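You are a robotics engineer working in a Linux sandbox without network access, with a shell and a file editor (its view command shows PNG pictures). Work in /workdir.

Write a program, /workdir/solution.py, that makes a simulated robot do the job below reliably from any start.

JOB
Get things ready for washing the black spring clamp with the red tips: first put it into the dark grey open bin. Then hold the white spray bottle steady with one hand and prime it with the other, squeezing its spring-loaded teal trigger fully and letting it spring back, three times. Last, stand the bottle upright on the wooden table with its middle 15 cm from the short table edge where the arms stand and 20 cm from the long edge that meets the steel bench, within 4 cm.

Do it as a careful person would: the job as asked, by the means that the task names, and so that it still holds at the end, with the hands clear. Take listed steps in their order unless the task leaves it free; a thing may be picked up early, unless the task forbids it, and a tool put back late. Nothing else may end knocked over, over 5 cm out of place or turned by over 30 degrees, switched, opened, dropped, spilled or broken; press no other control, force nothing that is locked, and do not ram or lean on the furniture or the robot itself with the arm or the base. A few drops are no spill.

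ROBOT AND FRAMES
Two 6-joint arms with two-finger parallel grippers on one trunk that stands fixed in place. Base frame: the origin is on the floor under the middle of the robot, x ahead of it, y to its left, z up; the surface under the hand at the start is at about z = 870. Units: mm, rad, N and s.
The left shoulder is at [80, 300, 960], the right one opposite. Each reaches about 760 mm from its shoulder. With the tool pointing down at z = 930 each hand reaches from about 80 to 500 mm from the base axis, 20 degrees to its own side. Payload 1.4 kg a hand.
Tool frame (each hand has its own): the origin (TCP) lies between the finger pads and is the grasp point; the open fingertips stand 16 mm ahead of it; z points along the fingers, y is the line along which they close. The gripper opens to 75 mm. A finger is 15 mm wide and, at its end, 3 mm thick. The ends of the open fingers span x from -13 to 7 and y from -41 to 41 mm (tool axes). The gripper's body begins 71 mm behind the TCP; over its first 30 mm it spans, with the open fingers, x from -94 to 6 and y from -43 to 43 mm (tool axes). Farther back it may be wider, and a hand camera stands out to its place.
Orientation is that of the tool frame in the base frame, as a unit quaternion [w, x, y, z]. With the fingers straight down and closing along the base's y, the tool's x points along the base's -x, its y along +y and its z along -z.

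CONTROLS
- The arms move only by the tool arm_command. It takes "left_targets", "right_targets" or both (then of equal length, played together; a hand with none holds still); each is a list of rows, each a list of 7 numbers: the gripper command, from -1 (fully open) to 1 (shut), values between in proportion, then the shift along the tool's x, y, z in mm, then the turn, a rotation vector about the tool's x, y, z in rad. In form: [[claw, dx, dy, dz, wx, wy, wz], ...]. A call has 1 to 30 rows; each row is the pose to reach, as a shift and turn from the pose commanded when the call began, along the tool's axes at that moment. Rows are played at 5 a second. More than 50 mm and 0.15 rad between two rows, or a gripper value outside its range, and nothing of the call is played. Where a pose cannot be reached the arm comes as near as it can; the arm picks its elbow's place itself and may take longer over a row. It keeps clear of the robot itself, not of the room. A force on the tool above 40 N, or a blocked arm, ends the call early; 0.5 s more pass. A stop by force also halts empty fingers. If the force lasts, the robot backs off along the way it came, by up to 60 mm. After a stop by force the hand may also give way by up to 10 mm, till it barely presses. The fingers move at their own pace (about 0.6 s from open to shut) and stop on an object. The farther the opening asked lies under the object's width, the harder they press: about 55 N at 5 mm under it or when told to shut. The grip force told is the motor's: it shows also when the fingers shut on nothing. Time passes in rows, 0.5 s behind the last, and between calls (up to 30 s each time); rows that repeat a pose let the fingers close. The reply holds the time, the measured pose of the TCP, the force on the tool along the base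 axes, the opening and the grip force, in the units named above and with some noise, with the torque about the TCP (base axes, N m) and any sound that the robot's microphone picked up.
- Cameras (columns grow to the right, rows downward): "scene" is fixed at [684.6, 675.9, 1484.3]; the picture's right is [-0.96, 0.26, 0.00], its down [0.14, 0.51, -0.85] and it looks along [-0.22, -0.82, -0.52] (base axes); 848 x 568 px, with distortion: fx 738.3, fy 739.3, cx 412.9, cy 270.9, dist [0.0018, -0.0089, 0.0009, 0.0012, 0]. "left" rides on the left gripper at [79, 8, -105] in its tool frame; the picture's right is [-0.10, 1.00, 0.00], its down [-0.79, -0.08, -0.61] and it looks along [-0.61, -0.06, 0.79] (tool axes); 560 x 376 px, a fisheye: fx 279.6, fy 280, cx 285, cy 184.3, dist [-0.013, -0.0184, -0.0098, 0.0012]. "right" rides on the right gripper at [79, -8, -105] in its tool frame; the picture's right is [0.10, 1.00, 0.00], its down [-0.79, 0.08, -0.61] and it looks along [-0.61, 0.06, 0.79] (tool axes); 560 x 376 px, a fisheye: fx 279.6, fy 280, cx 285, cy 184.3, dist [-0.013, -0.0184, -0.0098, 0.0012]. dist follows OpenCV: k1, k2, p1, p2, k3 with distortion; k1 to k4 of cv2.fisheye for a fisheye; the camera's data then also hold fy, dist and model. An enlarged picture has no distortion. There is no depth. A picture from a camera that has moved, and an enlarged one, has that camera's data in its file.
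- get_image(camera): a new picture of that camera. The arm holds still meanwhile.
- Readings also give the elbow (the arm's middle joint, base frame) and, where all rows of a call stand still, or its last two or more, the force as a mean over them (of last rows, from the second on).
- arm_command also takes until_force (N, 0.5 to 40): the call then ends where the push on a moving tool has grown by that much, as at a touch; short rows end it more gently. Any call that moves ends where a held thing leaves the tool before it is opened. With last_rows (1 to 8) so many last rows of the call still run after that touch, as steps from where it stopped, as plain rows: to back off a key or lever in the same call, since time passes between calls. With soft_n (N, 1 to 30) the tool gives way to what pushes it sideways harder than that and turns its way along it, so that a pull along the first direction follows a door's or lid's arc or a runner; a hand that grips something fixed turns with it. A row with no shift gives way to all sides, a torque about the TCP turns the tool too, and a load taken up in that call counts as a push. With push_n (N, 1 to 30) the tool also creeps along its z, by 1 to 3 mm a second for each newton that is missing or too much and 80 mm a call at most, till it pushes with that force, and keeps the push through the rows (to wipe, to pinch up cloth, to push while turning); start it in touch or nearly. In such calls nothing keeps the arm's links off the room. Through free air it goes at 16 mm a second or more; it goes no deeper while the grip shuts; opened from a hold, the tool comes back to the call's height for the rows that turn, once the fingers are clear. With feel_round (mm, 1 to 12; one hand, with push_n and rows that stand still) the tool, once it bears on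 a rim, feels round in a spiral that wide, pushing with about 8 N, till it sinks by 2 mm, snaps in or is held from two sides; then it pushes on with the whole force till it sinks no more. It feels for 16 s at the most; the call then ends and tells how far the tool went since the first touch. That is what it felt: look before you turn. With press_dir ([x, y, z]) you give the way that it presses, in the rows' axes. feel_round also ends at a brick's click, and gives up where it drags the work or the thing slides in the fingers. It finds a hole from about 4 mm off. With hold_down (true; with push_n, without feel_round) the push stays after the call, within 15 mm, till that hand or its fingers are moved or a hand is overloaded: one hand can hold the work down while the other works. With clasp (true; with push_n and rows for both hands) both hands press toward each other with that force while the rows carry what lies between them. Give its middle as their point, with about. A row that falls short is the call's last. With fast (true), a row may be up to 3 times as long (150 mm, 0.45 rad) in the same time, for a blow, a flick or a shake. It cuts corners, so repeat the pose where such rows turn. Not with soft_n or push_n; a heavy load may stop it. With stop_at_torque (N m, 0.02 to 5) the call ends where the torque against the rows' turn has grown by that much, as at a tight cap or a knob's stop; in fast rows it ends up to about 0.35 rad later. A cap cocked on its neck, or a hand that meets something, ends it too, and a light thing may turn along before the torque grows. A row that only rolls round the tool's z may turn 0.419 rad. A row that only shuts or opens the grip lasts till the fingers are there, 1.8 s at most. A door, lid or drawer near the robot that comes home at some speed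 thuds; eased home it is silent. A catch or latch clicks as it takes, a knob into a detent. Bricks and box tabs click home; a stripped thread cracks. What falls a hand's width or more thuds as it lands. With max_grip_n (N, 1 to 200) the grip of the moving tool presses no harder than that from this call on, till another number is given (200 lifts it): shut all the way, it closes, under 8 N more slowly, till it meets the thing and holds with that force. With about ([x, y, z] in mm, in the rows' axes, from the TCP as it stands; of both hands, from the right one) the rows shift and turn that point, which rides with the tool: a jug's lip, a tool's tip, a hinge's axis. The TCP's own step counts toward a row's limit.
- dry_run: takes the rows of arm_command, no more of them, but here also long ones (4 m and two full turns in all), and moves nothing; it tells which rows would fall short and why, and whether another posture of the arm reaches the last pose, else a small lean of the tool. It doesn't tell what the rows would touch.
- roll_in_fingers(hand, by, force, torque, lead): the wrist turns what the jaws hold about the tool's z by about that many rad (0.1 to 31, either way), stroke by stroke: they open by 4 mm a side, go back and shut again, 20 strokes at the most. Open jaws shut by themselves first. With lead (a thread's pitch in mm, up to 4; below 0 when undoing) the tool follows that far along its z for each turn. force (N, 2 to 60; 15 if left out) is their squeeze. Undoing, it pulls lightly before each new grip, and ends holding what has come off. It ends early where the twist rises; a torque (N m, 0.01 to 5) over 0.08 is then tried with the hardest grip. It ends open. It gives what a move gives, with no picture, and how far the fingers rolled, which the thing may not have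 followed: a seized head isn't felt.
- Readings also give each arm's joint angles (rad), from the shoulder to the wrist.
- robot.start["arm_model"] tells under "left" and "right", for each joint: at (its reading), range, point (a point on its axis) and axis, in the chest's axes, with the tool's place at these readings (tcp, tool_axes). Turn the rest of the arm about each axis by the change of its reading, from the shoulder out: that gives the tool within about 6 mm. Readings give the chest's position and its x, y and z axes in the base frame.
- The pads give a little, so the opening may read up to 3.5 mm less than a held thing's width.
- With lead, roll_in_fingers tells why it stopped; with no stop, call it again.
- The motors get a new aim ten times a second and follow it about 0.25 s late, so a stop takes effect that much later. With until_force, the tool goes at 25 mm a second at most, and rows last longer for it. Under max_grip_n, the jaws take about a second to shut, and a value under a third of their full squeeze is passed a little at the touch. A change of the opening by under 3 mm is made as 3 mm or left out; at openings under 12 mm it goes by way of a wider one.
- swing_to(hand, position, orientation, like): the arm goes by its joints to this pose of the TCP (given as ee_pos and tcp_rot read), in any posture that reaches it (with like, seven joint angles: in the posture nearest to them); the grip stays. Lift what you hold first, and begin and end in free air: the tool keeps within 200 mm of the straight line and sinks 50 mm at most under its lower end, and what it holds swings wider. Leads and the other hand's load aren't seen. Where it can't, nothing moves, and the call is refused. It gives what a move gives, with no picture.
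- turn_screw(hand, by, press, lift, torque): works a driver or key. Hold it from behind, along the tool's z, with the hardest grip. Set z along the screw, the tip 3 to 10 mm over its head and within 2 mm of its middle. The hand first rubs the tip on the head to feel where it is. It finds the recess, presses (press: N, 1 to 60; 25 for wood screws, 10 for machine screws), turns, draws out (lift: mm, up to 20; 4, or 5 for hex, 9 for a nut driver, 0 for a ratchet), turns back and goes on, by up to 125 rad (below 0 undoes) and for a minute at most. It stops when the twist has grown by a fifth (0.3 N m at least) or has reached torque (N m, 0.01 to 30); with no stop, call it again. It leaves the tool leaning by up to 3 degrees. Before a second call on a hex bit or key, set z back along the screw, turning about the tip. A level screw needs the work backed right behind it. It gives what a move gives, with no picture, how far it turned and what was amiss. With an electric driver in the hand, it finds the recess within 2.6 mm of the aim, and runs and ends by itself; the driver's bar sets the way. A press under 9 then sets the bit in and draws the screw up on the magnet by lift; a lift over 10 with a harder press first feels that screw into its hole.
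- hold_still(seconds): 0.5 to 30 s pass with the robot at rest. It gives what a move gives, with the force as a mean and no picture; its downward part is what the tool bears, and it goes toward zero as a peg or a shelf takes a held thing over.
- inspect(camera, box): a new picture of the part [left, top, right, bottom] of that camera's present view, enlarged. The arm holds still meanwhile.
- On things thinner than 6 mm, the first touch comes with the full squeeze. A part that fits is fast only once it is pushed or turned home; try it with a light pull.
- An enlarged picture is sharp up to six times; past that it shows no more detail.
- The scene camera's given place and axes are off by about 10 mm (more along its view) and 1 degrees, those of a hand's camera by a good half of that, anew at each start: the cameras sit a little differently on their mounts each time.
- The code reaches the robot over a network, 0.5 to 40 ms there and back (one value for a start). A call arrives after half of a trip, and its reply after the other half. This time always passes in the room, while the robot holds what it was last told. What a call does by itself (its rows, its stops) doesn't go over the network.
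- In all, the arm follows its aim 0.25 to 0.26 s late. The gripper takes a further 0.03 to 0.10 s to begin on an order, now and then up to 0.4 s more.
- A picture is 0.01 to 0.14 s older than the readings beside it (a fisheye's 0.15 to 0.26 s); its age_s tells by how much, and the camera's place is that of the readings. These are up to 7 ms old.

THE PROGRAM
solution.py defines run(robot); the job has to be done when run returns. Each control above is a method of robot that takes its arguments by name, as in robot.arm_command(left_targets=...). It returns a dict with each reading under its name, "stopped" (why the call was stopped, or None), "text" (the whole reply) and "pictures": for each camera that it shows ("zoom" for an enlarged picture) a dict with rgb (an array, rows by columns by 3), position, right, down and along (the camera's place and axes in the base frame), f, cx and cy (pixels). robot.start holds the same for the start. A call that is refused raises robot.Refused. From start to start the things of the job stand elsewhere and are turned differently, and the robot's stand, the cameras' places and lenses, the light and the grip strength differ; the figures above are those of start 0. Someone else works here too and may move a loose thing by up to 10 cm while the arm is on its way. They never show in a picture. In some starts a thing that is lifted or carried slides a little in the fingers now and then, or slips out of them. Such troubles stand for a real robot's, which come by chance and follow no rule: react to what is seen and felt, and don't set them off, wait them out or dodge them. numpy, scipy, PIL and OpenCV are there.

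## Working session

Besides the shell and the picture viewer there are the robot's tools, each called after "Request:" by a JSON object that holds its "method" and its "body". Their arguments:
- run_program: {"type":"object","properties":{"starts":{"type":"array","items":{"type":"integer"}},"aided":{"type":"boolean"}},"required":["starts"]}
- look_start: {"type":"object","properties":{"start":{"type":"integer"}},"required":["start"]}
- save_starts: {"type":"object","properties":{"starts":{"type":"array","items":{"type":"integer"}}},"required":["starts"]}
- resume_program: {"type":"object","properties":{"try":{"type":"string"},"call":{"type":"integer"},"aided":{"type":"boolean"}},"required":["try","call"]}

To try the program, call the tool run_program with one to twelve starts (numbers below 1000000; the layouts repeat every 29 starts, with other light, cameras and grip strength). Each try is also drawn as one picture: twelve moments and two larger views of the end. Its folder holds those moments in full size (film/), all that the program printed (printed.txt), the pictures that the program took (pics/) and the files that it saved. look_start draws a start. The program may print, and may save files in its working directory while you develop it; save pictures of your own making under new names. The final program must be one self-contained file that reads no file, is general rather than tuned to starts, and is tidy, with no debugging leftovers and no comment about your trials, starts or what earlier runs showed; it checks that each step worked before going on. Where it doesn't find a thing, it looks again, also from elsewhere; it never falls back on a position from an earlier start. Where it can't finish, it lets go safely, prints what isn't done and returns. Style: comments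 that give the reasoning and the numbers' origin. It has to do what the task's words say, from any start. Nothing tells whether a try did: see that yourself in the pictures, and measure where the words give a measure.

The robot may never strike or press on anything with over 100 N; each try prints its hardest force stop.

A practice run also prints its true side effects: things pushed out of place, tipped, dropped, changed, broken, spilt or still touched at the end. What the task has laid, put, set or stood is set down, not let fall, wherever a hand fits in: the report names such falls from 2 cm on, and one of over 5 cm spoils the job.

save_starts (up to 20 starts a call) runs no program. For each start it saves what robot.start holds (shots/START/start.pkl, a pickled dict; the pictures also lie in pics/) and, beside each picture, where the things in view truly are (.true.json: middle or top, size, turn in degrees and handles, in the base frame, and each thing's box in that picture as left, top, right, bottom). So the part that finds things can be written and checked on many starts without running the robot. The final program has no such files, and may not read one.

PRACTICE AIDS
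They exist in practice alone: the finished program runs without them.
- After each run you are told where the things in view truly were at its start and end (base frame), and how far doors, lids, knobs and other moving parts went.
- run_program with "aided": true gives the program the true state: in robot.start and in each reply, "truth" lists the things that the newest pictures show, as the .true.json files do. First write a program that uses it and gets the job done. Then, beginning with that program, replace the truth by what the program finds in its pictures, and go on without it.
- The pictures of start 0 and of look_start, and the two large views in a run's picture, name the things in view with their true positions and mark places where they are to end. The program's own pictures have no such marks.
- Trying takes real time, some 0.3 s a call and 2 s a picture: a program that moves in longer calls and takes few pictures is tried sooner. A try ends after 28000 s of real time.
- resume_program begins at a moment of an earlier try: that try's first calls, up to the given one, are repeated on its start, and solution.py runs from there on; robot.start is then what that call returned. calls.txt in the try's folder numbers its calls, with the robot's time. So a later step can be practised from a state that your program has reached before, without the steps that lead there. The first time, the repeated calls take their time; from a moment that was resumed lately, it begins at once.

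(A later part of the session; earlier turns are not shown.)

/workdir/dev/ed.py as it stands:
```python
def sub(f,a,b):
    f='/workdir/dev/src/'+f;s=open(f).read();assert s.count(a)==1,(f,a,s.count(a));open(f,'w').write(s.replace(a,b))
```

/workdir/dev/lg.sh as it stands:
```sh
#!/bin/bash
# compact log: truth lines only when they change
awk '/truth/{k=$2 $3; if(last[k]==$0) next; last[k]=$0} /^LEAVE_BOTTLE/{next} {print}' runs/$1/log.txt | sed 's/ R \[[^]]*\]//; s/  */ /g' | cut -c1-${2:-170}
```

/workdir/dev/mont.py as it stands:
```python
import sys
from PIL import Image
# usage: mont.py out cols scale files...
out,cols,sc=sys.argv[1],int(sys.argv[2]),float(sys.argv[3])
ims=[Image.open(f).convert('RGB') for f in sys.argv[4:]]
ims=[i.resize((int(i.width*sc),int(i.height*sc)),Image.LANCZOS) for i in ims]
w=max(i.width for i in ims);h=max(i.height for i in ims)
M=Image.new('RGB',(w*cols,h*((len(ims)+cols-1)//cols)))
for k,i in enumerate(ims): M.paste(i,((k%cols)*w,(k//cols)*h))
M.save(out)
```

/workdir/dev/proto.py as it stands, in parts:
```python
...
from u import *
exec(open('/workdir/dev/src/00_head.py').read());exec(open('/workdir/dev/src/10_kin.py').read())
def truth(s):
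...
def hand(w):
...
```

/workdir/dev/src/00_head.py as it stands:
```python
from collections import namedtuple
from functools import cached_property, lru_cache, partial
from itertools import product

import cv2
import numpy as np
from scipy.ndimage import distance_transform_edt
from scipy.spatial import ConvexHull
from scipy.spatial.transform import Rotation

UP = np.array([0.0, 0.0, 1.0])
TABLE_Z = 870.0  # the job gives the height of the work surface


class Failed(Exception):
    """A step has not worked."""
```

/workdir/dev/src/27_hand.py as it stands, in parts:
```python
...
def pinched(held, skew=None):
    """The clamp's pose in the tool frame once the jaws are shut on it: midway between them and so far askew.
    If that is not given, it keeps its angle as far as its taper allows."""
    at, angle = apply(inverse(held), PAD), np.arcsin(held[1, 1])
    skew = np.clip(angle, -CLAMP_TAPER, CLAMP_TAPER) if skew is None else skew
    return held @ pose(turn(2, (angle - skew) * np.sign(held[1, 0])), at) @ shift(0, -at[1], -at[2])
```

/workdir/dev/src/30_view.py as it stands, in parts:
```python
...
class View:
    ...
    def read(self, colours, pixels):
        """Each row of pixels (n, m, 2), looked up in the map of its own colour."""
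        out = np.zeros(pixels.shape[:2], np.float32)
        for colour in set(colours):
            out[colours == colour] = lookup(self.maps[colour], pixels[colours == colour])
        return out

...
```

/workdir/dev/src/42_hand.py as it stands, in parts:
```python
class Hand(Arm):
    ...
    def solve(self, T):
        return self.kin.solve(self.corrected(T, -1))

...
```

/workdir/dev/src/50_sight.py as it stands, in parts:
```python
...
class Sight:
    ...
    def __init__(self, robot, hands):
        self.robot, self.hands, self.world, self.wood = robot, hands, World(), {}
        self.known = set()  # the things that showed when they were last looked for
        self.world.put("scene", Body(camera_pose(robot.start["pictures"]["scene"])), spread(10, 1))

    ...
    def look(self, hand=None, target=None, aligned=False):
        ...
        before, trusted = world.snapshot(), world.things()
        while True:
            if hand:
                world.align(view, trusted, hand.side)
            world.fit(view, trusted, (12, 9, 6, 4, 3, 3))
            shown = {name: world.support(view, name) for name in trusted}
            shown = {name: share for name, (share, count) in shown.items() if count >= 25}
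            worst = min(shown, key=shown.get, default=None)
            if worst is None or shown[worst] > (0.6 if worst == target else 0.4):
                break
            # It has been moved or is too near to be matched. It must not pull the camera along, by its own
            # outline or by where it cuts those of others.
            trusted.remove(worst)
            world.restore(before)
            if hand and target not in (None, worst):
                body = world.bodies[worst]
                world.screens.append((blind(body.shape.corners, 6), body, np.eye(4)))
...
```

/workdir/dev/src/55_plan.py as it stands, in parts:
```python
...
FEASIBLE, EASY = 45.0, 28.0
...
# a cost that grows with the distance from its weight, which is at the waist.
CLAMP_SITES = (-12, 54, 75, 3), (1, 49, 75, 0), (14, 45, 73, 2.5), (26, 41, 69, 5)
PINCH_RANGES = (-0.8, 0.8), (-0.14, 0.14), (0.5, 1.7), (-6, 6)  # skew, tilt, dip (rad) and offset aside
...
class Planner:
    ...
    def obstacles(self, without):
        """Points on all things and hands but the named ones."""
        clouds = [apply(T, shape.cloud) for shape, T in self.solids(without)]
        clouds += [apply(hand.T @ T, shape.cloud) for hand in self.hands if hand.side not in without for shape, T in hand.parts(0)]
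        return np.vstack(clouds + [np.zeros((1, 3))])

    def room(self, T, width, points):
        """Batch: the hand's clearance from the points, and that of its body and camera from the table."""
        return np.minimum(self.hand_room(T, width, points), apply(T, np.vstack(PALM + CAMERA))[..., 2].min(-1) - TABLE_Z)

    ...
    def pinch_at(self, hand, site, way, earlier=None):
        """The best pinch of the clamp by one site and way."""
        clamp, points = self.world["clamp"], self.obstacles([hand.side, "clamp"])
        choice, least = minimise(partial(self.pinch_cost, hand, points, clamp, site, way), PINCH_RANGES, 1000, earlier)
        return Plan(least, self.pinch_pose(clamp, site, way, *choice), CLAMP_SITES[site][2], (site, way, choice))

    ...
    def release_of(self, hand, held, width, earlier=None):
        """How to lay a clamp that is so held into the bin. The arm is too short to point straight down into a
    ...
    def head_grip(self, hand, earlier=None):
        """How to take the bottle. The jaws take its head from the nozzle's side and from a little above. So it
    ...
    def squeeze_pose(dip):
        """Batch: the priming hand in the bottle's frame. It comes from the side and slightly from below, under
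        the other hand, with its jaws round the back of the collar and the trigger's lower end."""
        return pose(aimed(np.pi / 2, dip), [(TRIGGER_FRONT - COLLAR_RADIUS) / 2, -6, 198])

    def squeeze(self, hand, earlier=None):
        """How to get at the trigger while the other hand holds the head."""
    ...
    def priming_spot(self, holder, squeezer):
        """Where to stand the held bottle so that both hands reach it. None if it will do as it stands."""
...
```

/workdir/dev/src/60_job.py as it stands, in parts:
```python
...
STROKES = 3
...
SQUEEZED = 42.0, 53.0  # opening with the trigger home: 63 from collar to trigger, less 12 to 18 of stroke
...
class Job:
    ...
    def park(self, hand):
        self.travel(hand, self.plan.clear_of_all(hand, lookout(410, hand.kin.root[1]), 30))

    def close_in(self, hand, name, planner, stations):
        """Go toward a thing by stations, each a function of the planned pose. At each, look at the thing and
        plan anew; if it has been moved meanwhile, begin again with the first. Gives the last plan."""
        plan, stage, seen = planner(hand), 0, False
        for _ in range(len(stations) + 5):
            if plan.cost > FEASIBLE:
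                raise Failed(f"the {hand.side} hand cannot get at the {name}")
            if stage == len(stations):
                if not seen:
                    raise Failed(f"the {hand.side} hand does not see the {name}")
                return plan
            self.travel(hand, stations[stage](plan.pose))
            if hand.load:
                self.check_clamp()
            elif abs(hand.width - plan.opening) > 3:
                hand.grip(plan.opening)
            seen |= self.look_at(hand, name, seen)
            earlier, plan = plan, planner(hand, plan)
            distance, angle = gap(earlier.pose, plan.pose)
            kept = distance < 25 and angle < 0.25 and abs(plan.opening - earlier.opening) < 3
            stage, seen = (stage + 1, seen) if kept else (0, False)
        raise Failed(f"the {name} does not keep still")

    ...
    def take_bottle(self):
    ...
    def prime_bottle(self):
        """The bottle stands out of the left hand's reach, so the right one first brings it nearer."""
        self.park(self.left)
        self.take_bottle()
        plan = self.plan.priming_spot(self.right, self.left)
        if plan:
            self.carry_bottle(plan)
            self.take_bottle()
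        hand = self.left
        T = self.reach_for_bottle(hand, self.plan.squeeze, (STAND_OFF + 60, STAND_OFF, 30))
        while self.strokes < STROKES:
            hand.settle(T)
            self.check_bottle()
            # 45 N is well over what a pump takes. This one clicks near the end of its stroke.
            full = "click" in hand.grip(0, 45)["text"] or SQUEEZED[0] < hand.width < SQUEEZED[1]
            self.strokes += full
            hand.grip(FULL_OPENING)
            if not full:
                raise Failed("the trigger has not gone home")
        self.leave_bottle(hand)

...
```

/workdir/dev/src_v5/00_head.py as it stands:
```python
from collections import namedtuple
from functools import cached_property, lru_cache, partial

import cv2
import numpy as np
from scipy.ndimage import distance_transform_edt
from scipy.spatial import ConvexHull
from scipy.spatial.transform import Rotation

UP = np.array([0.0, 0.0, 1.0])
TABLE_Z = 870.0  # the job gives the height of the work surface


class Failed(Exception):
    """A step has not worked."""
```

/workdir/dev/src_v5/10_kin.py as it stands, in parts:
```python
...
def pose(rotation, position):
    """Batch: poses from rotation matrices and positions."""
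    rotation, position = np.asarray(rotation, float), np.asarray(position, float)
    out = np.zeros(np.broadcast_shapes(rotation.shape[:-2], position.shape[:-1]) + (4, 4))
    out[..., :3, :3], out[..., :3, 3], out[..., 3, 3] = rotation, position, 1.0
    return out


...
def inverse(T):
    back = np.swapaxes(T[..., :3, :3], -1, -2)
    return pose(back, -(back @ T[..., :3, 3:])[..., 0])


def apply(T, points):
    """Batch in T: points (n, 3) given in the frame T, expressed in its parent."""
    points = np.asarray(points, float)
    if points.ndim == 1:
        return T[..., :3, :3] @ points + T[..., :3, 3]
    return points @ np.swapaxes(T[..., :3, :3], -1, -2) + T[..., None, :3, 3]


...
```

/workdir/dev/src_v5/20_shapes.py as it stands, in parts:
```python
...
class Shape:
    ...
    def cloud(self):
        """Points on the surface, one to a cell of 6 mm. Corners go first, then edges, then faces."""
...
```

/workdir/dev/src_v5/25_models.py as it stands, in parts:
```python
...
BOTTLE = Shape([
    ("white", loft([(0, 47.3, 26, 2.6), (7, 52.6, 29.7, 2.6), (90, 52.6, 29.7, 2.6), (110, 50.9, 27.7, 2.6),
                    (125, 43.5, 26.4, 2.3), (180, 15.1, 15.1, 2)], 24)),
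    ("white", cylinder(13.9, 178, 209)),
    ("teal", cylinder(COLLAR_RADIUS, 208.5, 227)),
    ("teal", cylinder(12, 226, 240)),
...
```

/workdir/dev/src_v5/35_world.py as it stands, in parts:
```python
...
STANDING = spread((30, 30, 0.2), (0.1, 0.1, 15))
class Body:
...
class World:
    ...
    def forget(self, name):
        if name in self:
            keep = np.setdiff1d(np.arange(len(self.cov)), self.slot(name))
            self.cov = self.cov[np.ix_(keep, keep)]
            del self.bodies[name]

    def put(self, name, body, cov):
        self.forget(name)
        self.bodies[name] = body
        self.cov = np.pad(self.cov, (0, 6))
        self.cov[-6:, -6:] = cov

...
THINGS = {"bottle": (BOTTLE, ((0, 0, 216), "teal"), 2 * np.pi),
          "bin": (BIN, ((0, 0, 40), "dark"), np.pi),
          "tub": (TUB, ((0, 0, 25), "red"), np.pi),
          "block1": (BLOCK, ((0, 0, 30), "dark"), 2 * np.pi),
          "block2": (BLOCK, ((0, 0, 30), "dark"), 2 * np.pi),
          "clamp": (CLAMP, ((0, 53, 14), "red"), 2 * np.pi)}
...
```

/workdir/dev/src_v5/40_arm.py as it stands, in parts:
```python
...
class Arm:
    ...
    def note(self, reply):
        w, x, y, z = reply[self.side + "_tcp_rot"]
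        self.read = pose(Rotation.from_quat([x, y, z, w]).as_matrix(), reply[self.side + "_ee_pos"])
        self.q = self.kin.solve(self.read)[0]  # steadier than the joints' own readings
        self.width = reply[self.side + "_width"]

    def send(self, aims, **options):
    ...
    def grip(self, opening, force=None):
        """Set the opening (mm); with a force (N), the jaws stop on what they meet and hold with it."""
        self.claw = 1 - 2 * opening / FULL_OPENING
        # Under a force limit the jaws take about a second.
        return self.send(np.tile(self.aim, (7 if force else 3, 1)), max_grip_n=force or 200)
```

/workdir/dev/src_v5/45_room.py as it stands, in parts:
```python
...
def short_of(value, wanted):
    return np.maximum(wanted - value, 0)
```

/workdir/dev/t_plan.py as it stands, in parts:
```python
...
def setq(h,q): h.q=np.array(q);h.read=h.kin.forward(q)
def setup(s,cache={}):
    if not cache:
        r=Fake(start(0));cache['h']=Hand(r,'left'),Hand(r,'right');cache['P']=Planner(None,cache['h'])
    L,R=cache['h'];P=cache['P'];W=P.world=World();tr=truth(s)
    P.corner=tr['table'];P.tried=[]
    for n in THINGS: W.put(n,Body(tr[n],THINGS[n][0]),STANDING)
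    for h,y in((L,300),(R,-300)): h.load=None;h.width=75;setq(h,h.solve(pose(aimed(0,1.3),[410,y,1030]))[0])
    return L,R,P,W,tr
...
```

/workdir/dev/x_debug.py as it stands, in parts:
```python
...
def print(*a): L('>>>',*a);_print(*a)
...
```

```bash
cd /workdir; export OMP_NUM_THREADS=1; cat > dev/t_sites.py <<'EOF'
exec(open('/workdir/dev/t_plan.py').read().split("if __name__")[0])
for s in range(29):
    L,R,P,W,tr=setup(s);o=[]
    for site in range(4):
        p=P.pinch_at(L,site,-1)
        if p.cost>FEASIBLE: o.append(None);continue
        r=P.release_of(L,pinched(inverse(p.pose)@W['clamp']),CLAMP_SITES[site][1])
        o.append((p.cost+short_of(25,p.cost)+r.cost+r.drawback,p.cost,r.cost,r.drawback))
    b=min(range(4),key=lambda k:o[k][0] if o[k] else 999)
    print(s,'*%d'%b,' '.join('-' if x is None else '%.0f(%.0f,%.0f)'%x[:3] for x in o),end=' | ' if s%2==0 else '\n',flush=True)
EOF
time python3 dev/t_sites.py
```

```text
0 *3 - 33(23,2) 24(12,2) 21(11,2) | 1 *2 50(10,3) 49(5,3) 47(7,5) 50(8,6)
2 *3 81(42,6) 55(13,6) 41(10,6) 34(10,8) | 3 *1 21(10,2) 14(5,2) 15(7,2) 17(8,2)
4 *2 77(43,11) 31(14,9) 30(10,7) 34(11,9) | 5 *0 - - - -
6 *3 - 80(28,3) 72(13,3) 66(11,3) | 7 *2 - 69(24,2) 53(13,7) 60(11,6)
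8 *3 26(14,2) 21(7,1) 22(8,2) 21(9,2) | 9 *3 73(43,3) 28(14,2) 26(10,2) 23(10,1)
10 *3 - 59(37,2) 35(25,2) 30(21,2) | 11 *3 - - 61(31,7) 46(20,3)
12 *1 22(10,2) 17(5,2) 19(7,3) 20(8,0) | 13 *1 44(10,3) 26(5,9) 32(7,5) 32(8,8)
14 *0 - - - - | 15 *0 33(10,5) 43(5,2) 51(7,2) 59(9,3)
16 *1 30(11,7) 25(5,7) 31(7,6) 34(9,10) | 17 *1 23(10,2) 14(5,2) 17(7,4) 19(9,4)
18 *1 31(10,8) 21(5,9) 36(7,5) 39(8,5) | 19 *3 - 75(33,6) 49(15,8) 48(12,6)
20 *3 - - 32(18,8) 29(12,3) | 21 *3 - 68(20,3) 61(11,4) 60(11,6)
22 *0 47(10,4) 51(5,3) 56(7,2) 63(9,3) | 23 *1 - 34(17,7) 38(10,12) 34(11,7)
24 *0 - - - - | 25 *0 46(10,3) 48(5,4) 54(7,3) 63(8,3)
26 *0 - - - - | 27 *1 20(10,2) 15(5,2) 18(7,2) 20(9,2)
28 *1 34(22,7) 19(9,4) 20(9,2) 20(10,2) | 
real	1m58.099s
user	1m54.992s
sys	0m3.072s
```

```bash
cd /workdir; export OMP_NUM_THREADS=1; cat > /tmp/e.py <<'EOF'
exec(open('/workdir/dev/ed.py').read())
P='55_plan.py';J='60_job.py'
sub(P,'(26, 41, 69, 5)','(26, 41, 69, 7)')
sub(P,'/ 2, -6, 198])','/ 2, -4, 200])')
sub('00_head.py','from functools','from contextlib import suppress\nfrom functools')
sub('40_arm.py','''        self.width = reply[self.side + "_width"]
''','''        self.width, self.clicked = reply[self.side + "_width"], "click" in str(reply.get("heard"))
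''')
sub(J,'''            # 45 N is well over what a pump takes. This one clicks near the end of its stroke.
            full = "click" in hand.grip(0, 45)["text"] or SQUEEZED[0] < hand.width < SQUEEZED[1]
''','''            with suppress(Failed):  # a finger may slip off; the stroke counts if the trigger has gone home before that
                hand.grip(0, 45)  # well over what a pump takes
            full = hand.clicked or SQUEEZED[0] < hand.width < SQUEEZED[1]
''')
sub(J,'''        self.park(self.left)
        self.take_bottle()
        plan = self.plan.priming_spot''','''        if self.strokes == STROKES:
            return
        self.park(self.left)
        self.take_bottle()
        plan = self.plan.priming_spot''')
sub(J,'''                if not seen:
                    raise''','''                if not seen:
                    # The scene camera has just vouched for it, so it may only show poorly from here.
                    self.sight.enough[name] = max(0.44, self.sight.enough[name] - 0.08)
                    raise''')
sub('50_sight.py','''(0.6 if worst == target else 0.4)''','''(self.enough[worst] if worst == target else 0.4)''')
sub('50_sight.py','''        self.world.put("scene"''','''        self.enough = dict.fromkeys(THINGS, 0.6)  # the share of its outline that has to match for a thing to be acted on
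        self.world.put("scene"''')
EOF
python3 /tmp/e.py; grep -n "return self.send\|return reply\|= .*\.send(\|= .*\.grip(" dev/src/[0-9]*.py; cat > /tmp/t.py <<'EOF'
exec(open('/workdir/dev/t_plan.py').read().split("if __name__")[0])
for s in (0,14,3,11):
    L,R,P,W,tr=setup(s);W.forget('clamp')
    g=P.head_grip(R);setq(R,R.solve(g.pose)[0]);R.width=24
    p=P.priming_spot(R,L);W.put('bottle',Body(p.pose,BOTTLE),STANDING);g=P.head_grip(R);setq(R,R.solve(g.pose)[0])
    q=P.squeeze(L);b=W['bottle'];top=apply(b,BOTTLE.cloud[BOTTLE.cloud[:,2]>226]);top=top[(top-b[:3,3])@b[:3,0]<20]
    print(s,round(q.cost,1),q.choice,'right hand',[P.room(q.pose[None],w,P.obstacles(['left','bottle']))[0].round() for w in (75,48)],'head',[P.room(q.pose[None],w,top)[0].round() for w in (75,60,48)])
EOF
python3 /tmp/t.py; sed -n '/^def run/,$p' dev/src/60_job.py >/dev/null; dev/lg.sh 046_start127 130 | grep -B12 -A1 "come down on" | cut -c1-120
```

```text
dev/src/40_arm.py:47:        return reply
dev/src/40_arm.py:119:        return self.send(np.tile(self.aim, (7 if force else 3, 1)), max_grip_n=force or 200)
0 1.0 [-0.3] right hand [np.float64(26.0), np.float64(20.0)] head [np.float64(11.0), np.float64(9.0), np.float64(6.0)]
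14 1.0 [-0.3] right hand [np.float64(21.0), np.float64(21.0)] head [np.float64(11.0), np.float64(9.0), np.float64(6.0)]
3 1.0 [-0.3] right hand [np.float64(26.0), np.float64(20.0)] head [np.float64(11.0), np.float64(9.0), np.float64(6.0)]
11 1.0 [-0.3] right hand [np.float64(26.0), np.float64(20.0)] head [np.float64(11.0), np.float64(9.0), np.float64(6.0)]
BIN_CLAMP
PICK_CLAMP
 drag 19+15 [736 287 895|-118 2 -113] [659 380 896|-74 1 -116] along 22 askew -45 len 129 drawn 128
 l #10 move 229 [688 314 987|-118 6 -108] miss [-0.2 1.5 -0.8] [ 0. -0.1 0.3] F [-1. -2. 1.] w 74.9
 l #11 grip [0.] w 0.0 gf 38.8 shift [ 0.1 -0.1 -0.1] [-0. 0.1 -0.1]
 look 4 left clamp tu 97/201 bl 96/53 bl 100/122 cl 94/216 err [-13.3 7.3 16.3] [ 1.3 -5.1 0.3] [767 277 870|80 -0 -0]
 drag 16+0 [736 287 895|-119 -1 -112] [659 381 895|-76 -1 -113] along 22 askew -45 len 129 drawn 128
 l #13 move 86 [740 288 933|-119 0 -110] miss [0.8 0. 2.9] [ 0.2 0.1 -0.1] F [6. 2. 2.] w 0.0
 look 5 left clamp tu 96/191 bl 86/39 bl 100/67 cl 98/208 err [-10.5 10.6 39.5] [ 1.6 -9.2 0.3] [766 278 870|80 -0 -0]
 drag 18+0 [735 287 895|-118 -1 -111] [658 382 895|-75 -1 -112] along 22 askew -45 len 129 drawn 129
 l #15 move 31 [739 289 925|-118 0 -109] miss [0.7 0.7 1.7] [-0.2 -0.4 0.2] F [-4. -0. 1.] w 0.0
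 l #16 move 8 [741 288 918|-118 1 -108] miss [ 6.6 0. 22.9] [ 0.1 -3.6 -0.1] F [-2. 0. 3.] w 0.0
>>> Trouble: the hand has come down on something.
RECOVER
```

```bash
cd /workdir; dev/lg.sh 046_start127 130 | grep -A32 "come down on" | grep -v "^ drag\|^ r #" | cut -c1-125 | head -30; python3 dev/mont.py /tmp/m.png 2 0.9 runs/046_start127/ov0{4,5}.jpg
```

```text
>>> Trouble: the hand has come down on something.
RECOVER
 l #17 move 68 [741 288 987|-118 3 -105] miss [ -3.7 -0.4 -13.1] [0. 2.9 0.1] F [ 5. 0. -2.] w 0.0
 look 6 scene None bo 97/240 bi 94/44 tu 99/131 bl 100/77 bl 98/59 cl 88/109 
 l #19 move 358 [409 300 1030|-180 16 -179] miss [-1.3 0. 0.1] [-0.2 -0.1 0.1] F [3. 0. 1.] w 0.0
 look 7 scene None bo 96/245 bi 90/49 tu 98/132 bl 100/87 bl 99/80 cl 89/110 
BIN_CLAMP
PICK_CLAMP
 l #22 move 311 [690 315 969|-116 1 -108] miss [0.4 0.7 1.3] [ 0.3 -0.2 0.2] F [-5. -1. 1.] w 0.0
 look 8 left clamp tu 99/208 bl 95/50 bl 100/42 cl 96/161 err [-13.1 5.3 15.6] [ 1.7 -5.1 0.6] [768 276 870|81 -0 -0]
 l #24 move 59 [740 286 934|-117 -1 -109] miss [ 0.3 -0.6 4.4] [-0. 0.2 0.2] F [3. 1. 2.] w 0.0
 look 9 left clamp tu 98/172 bl 82/48 bl 100/40 cl 98/198 err [-15.9 8.3 20. ] [ 1.2 -5.7 0.6] [768 277 870|80 -0 -0]
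 l #26 move 11 [740 287 927|-117 -2 -109] miss [ 1.2 -0.3 4.3] [ 0.1 -0.4 -0.3] F [-1. -0. 2.] w 0.0
 l #27 move 12 [739 286 916|-117 -2 -109] miss [ 0.5 -0.7 -0.9] [ 0.1 -0.3 0.1] F [-2. -0. 1.] w 0.0
 l #28 move 16 [737 286 899|-117 -3 -111] miss [ 0.1 -0.1 4.9] [-0.2 -0.2 0.2] F [-4. 0. 2.] w 0.0
 look 10 left clamp tu? 0/112 bl? 0/8 err [-15.6 8.4 19.9] [ 1.2 -5.7 0.6] [768 277 870|80 -0 -0]
 look 11 scene clamp bo 97/242 bi 92/48 tu 98/129 bl 100/40 bl 98/63 cl 92/73 [768 277 870|80 -0 -0]
DRAG_CLAMP
 l #34 move 41 [663 379 944|-74 -4 -118] miss [-4.5 2.6 -9.8] [0.1 2. 0.4] F [ 3. -1. -2.] w 0.0
 l #35 move 62 [614 368 981|-74 -4 -117] miss [ 1. -0.6 0.6] [ 0. -0.2 -0. ] F [ 4. 1. -0.] w 0.0
 look 12 left clamp bl 88/42 bl 99/80 cl 93/196 err [-10.9 11.5 21.9] [ 0.8 -5. -0.1] [694 368 870|71 -0 -0]
 NEW clamp [694 368 870|71 -0 -0]
 pinch 2 [687 370 887|161 49 176] (1, -1) [ 3. 3. 41.]
 l #38 move 25 [644 383 975|158 53 173] miss [-0.9 1.5 -2.3] [-0.1 0.2 -0.1] F [-6. -2. -2.] w 0.0
 l #39 grip [75] w 74.9 gf 0.0 shift [-0.1 0.1 0.1] [ 0.3 0.1 -0.3]
 look 13 left clamp bo 69/134 bi 95/156 tu 98/191 bl 92/92 bl 100/95 cl 94/154 err [-1.3 10.8 14.8] [ 0.8 -4.8 -0.4] [698 368
 pinch 2 [690 370 887|161 48 176] (1, -1) [ 4. 3. 42.]
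 l #41 move 66 [692 369 923|160 51 175] miss [-2.5 -1. 0.2] [-0.3 0.4 0. ] F [-1. -0. 1.] w 74.9
```

View /tmp/m.png

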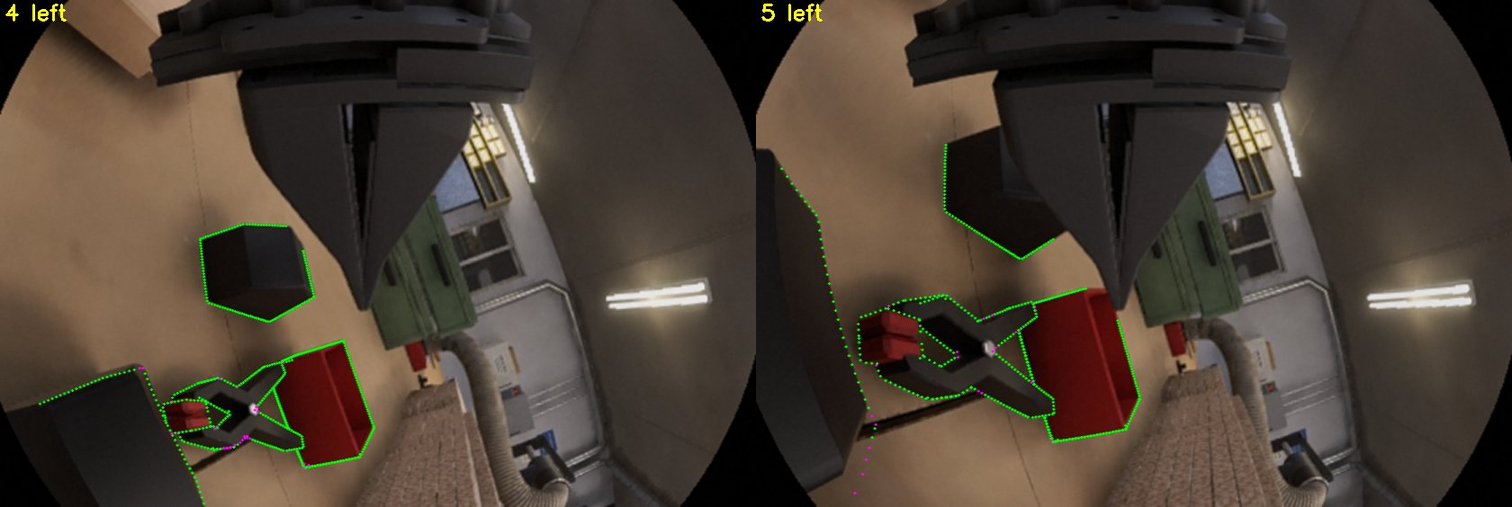

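```bash
cd /workdir; cat dev/build.sh; dev/build.sh; wc -l solution.py dev/src/*
```

```text
#!/bin/bash
# build.sh [extra files...]: solution.py = sources + extras + debug wrapper; "final" = sources only
cd /workdir
if [ "$1" = final ]; then cat dev/src/[0-9]*.py > solution.py; else cat dev/src/[0-9]*.py "$@" dev/x_debug.py > solution.py; fi
python3 -c "import ast;ast.parse(open('solution.py').read());exec(open('solution.py').read().replace(\"open('log.txt'\",\"open('/tmp/log.txt'\").replace(\"open('joints.txt'\",\"open('/tmp/joints.txt'\"))" && echo built
built
  2011 solution.py
    18 dev/src/00_head.py
   151 dev/src/10_kin.py
   109 dev/src/20_shapes.py
    34 dev/src/25_models.py
    51 dev/src/27_hand.py
   115 dev/src/30_view.py
   248 dev/src/35_world.py
    40 dev/src/36_table.py
    27 dev/src/37_mount.py
   119 dev/src/40_arm.py
    95 dev/src/42_hand.py
    74 dev/src/45_room.py
   111 dev/src/50_sight.py
   377 dev/src/55_plan.py
   359 dev/src/60_job.py
    37 dev/src/exp_motion.py
  3976 total
```

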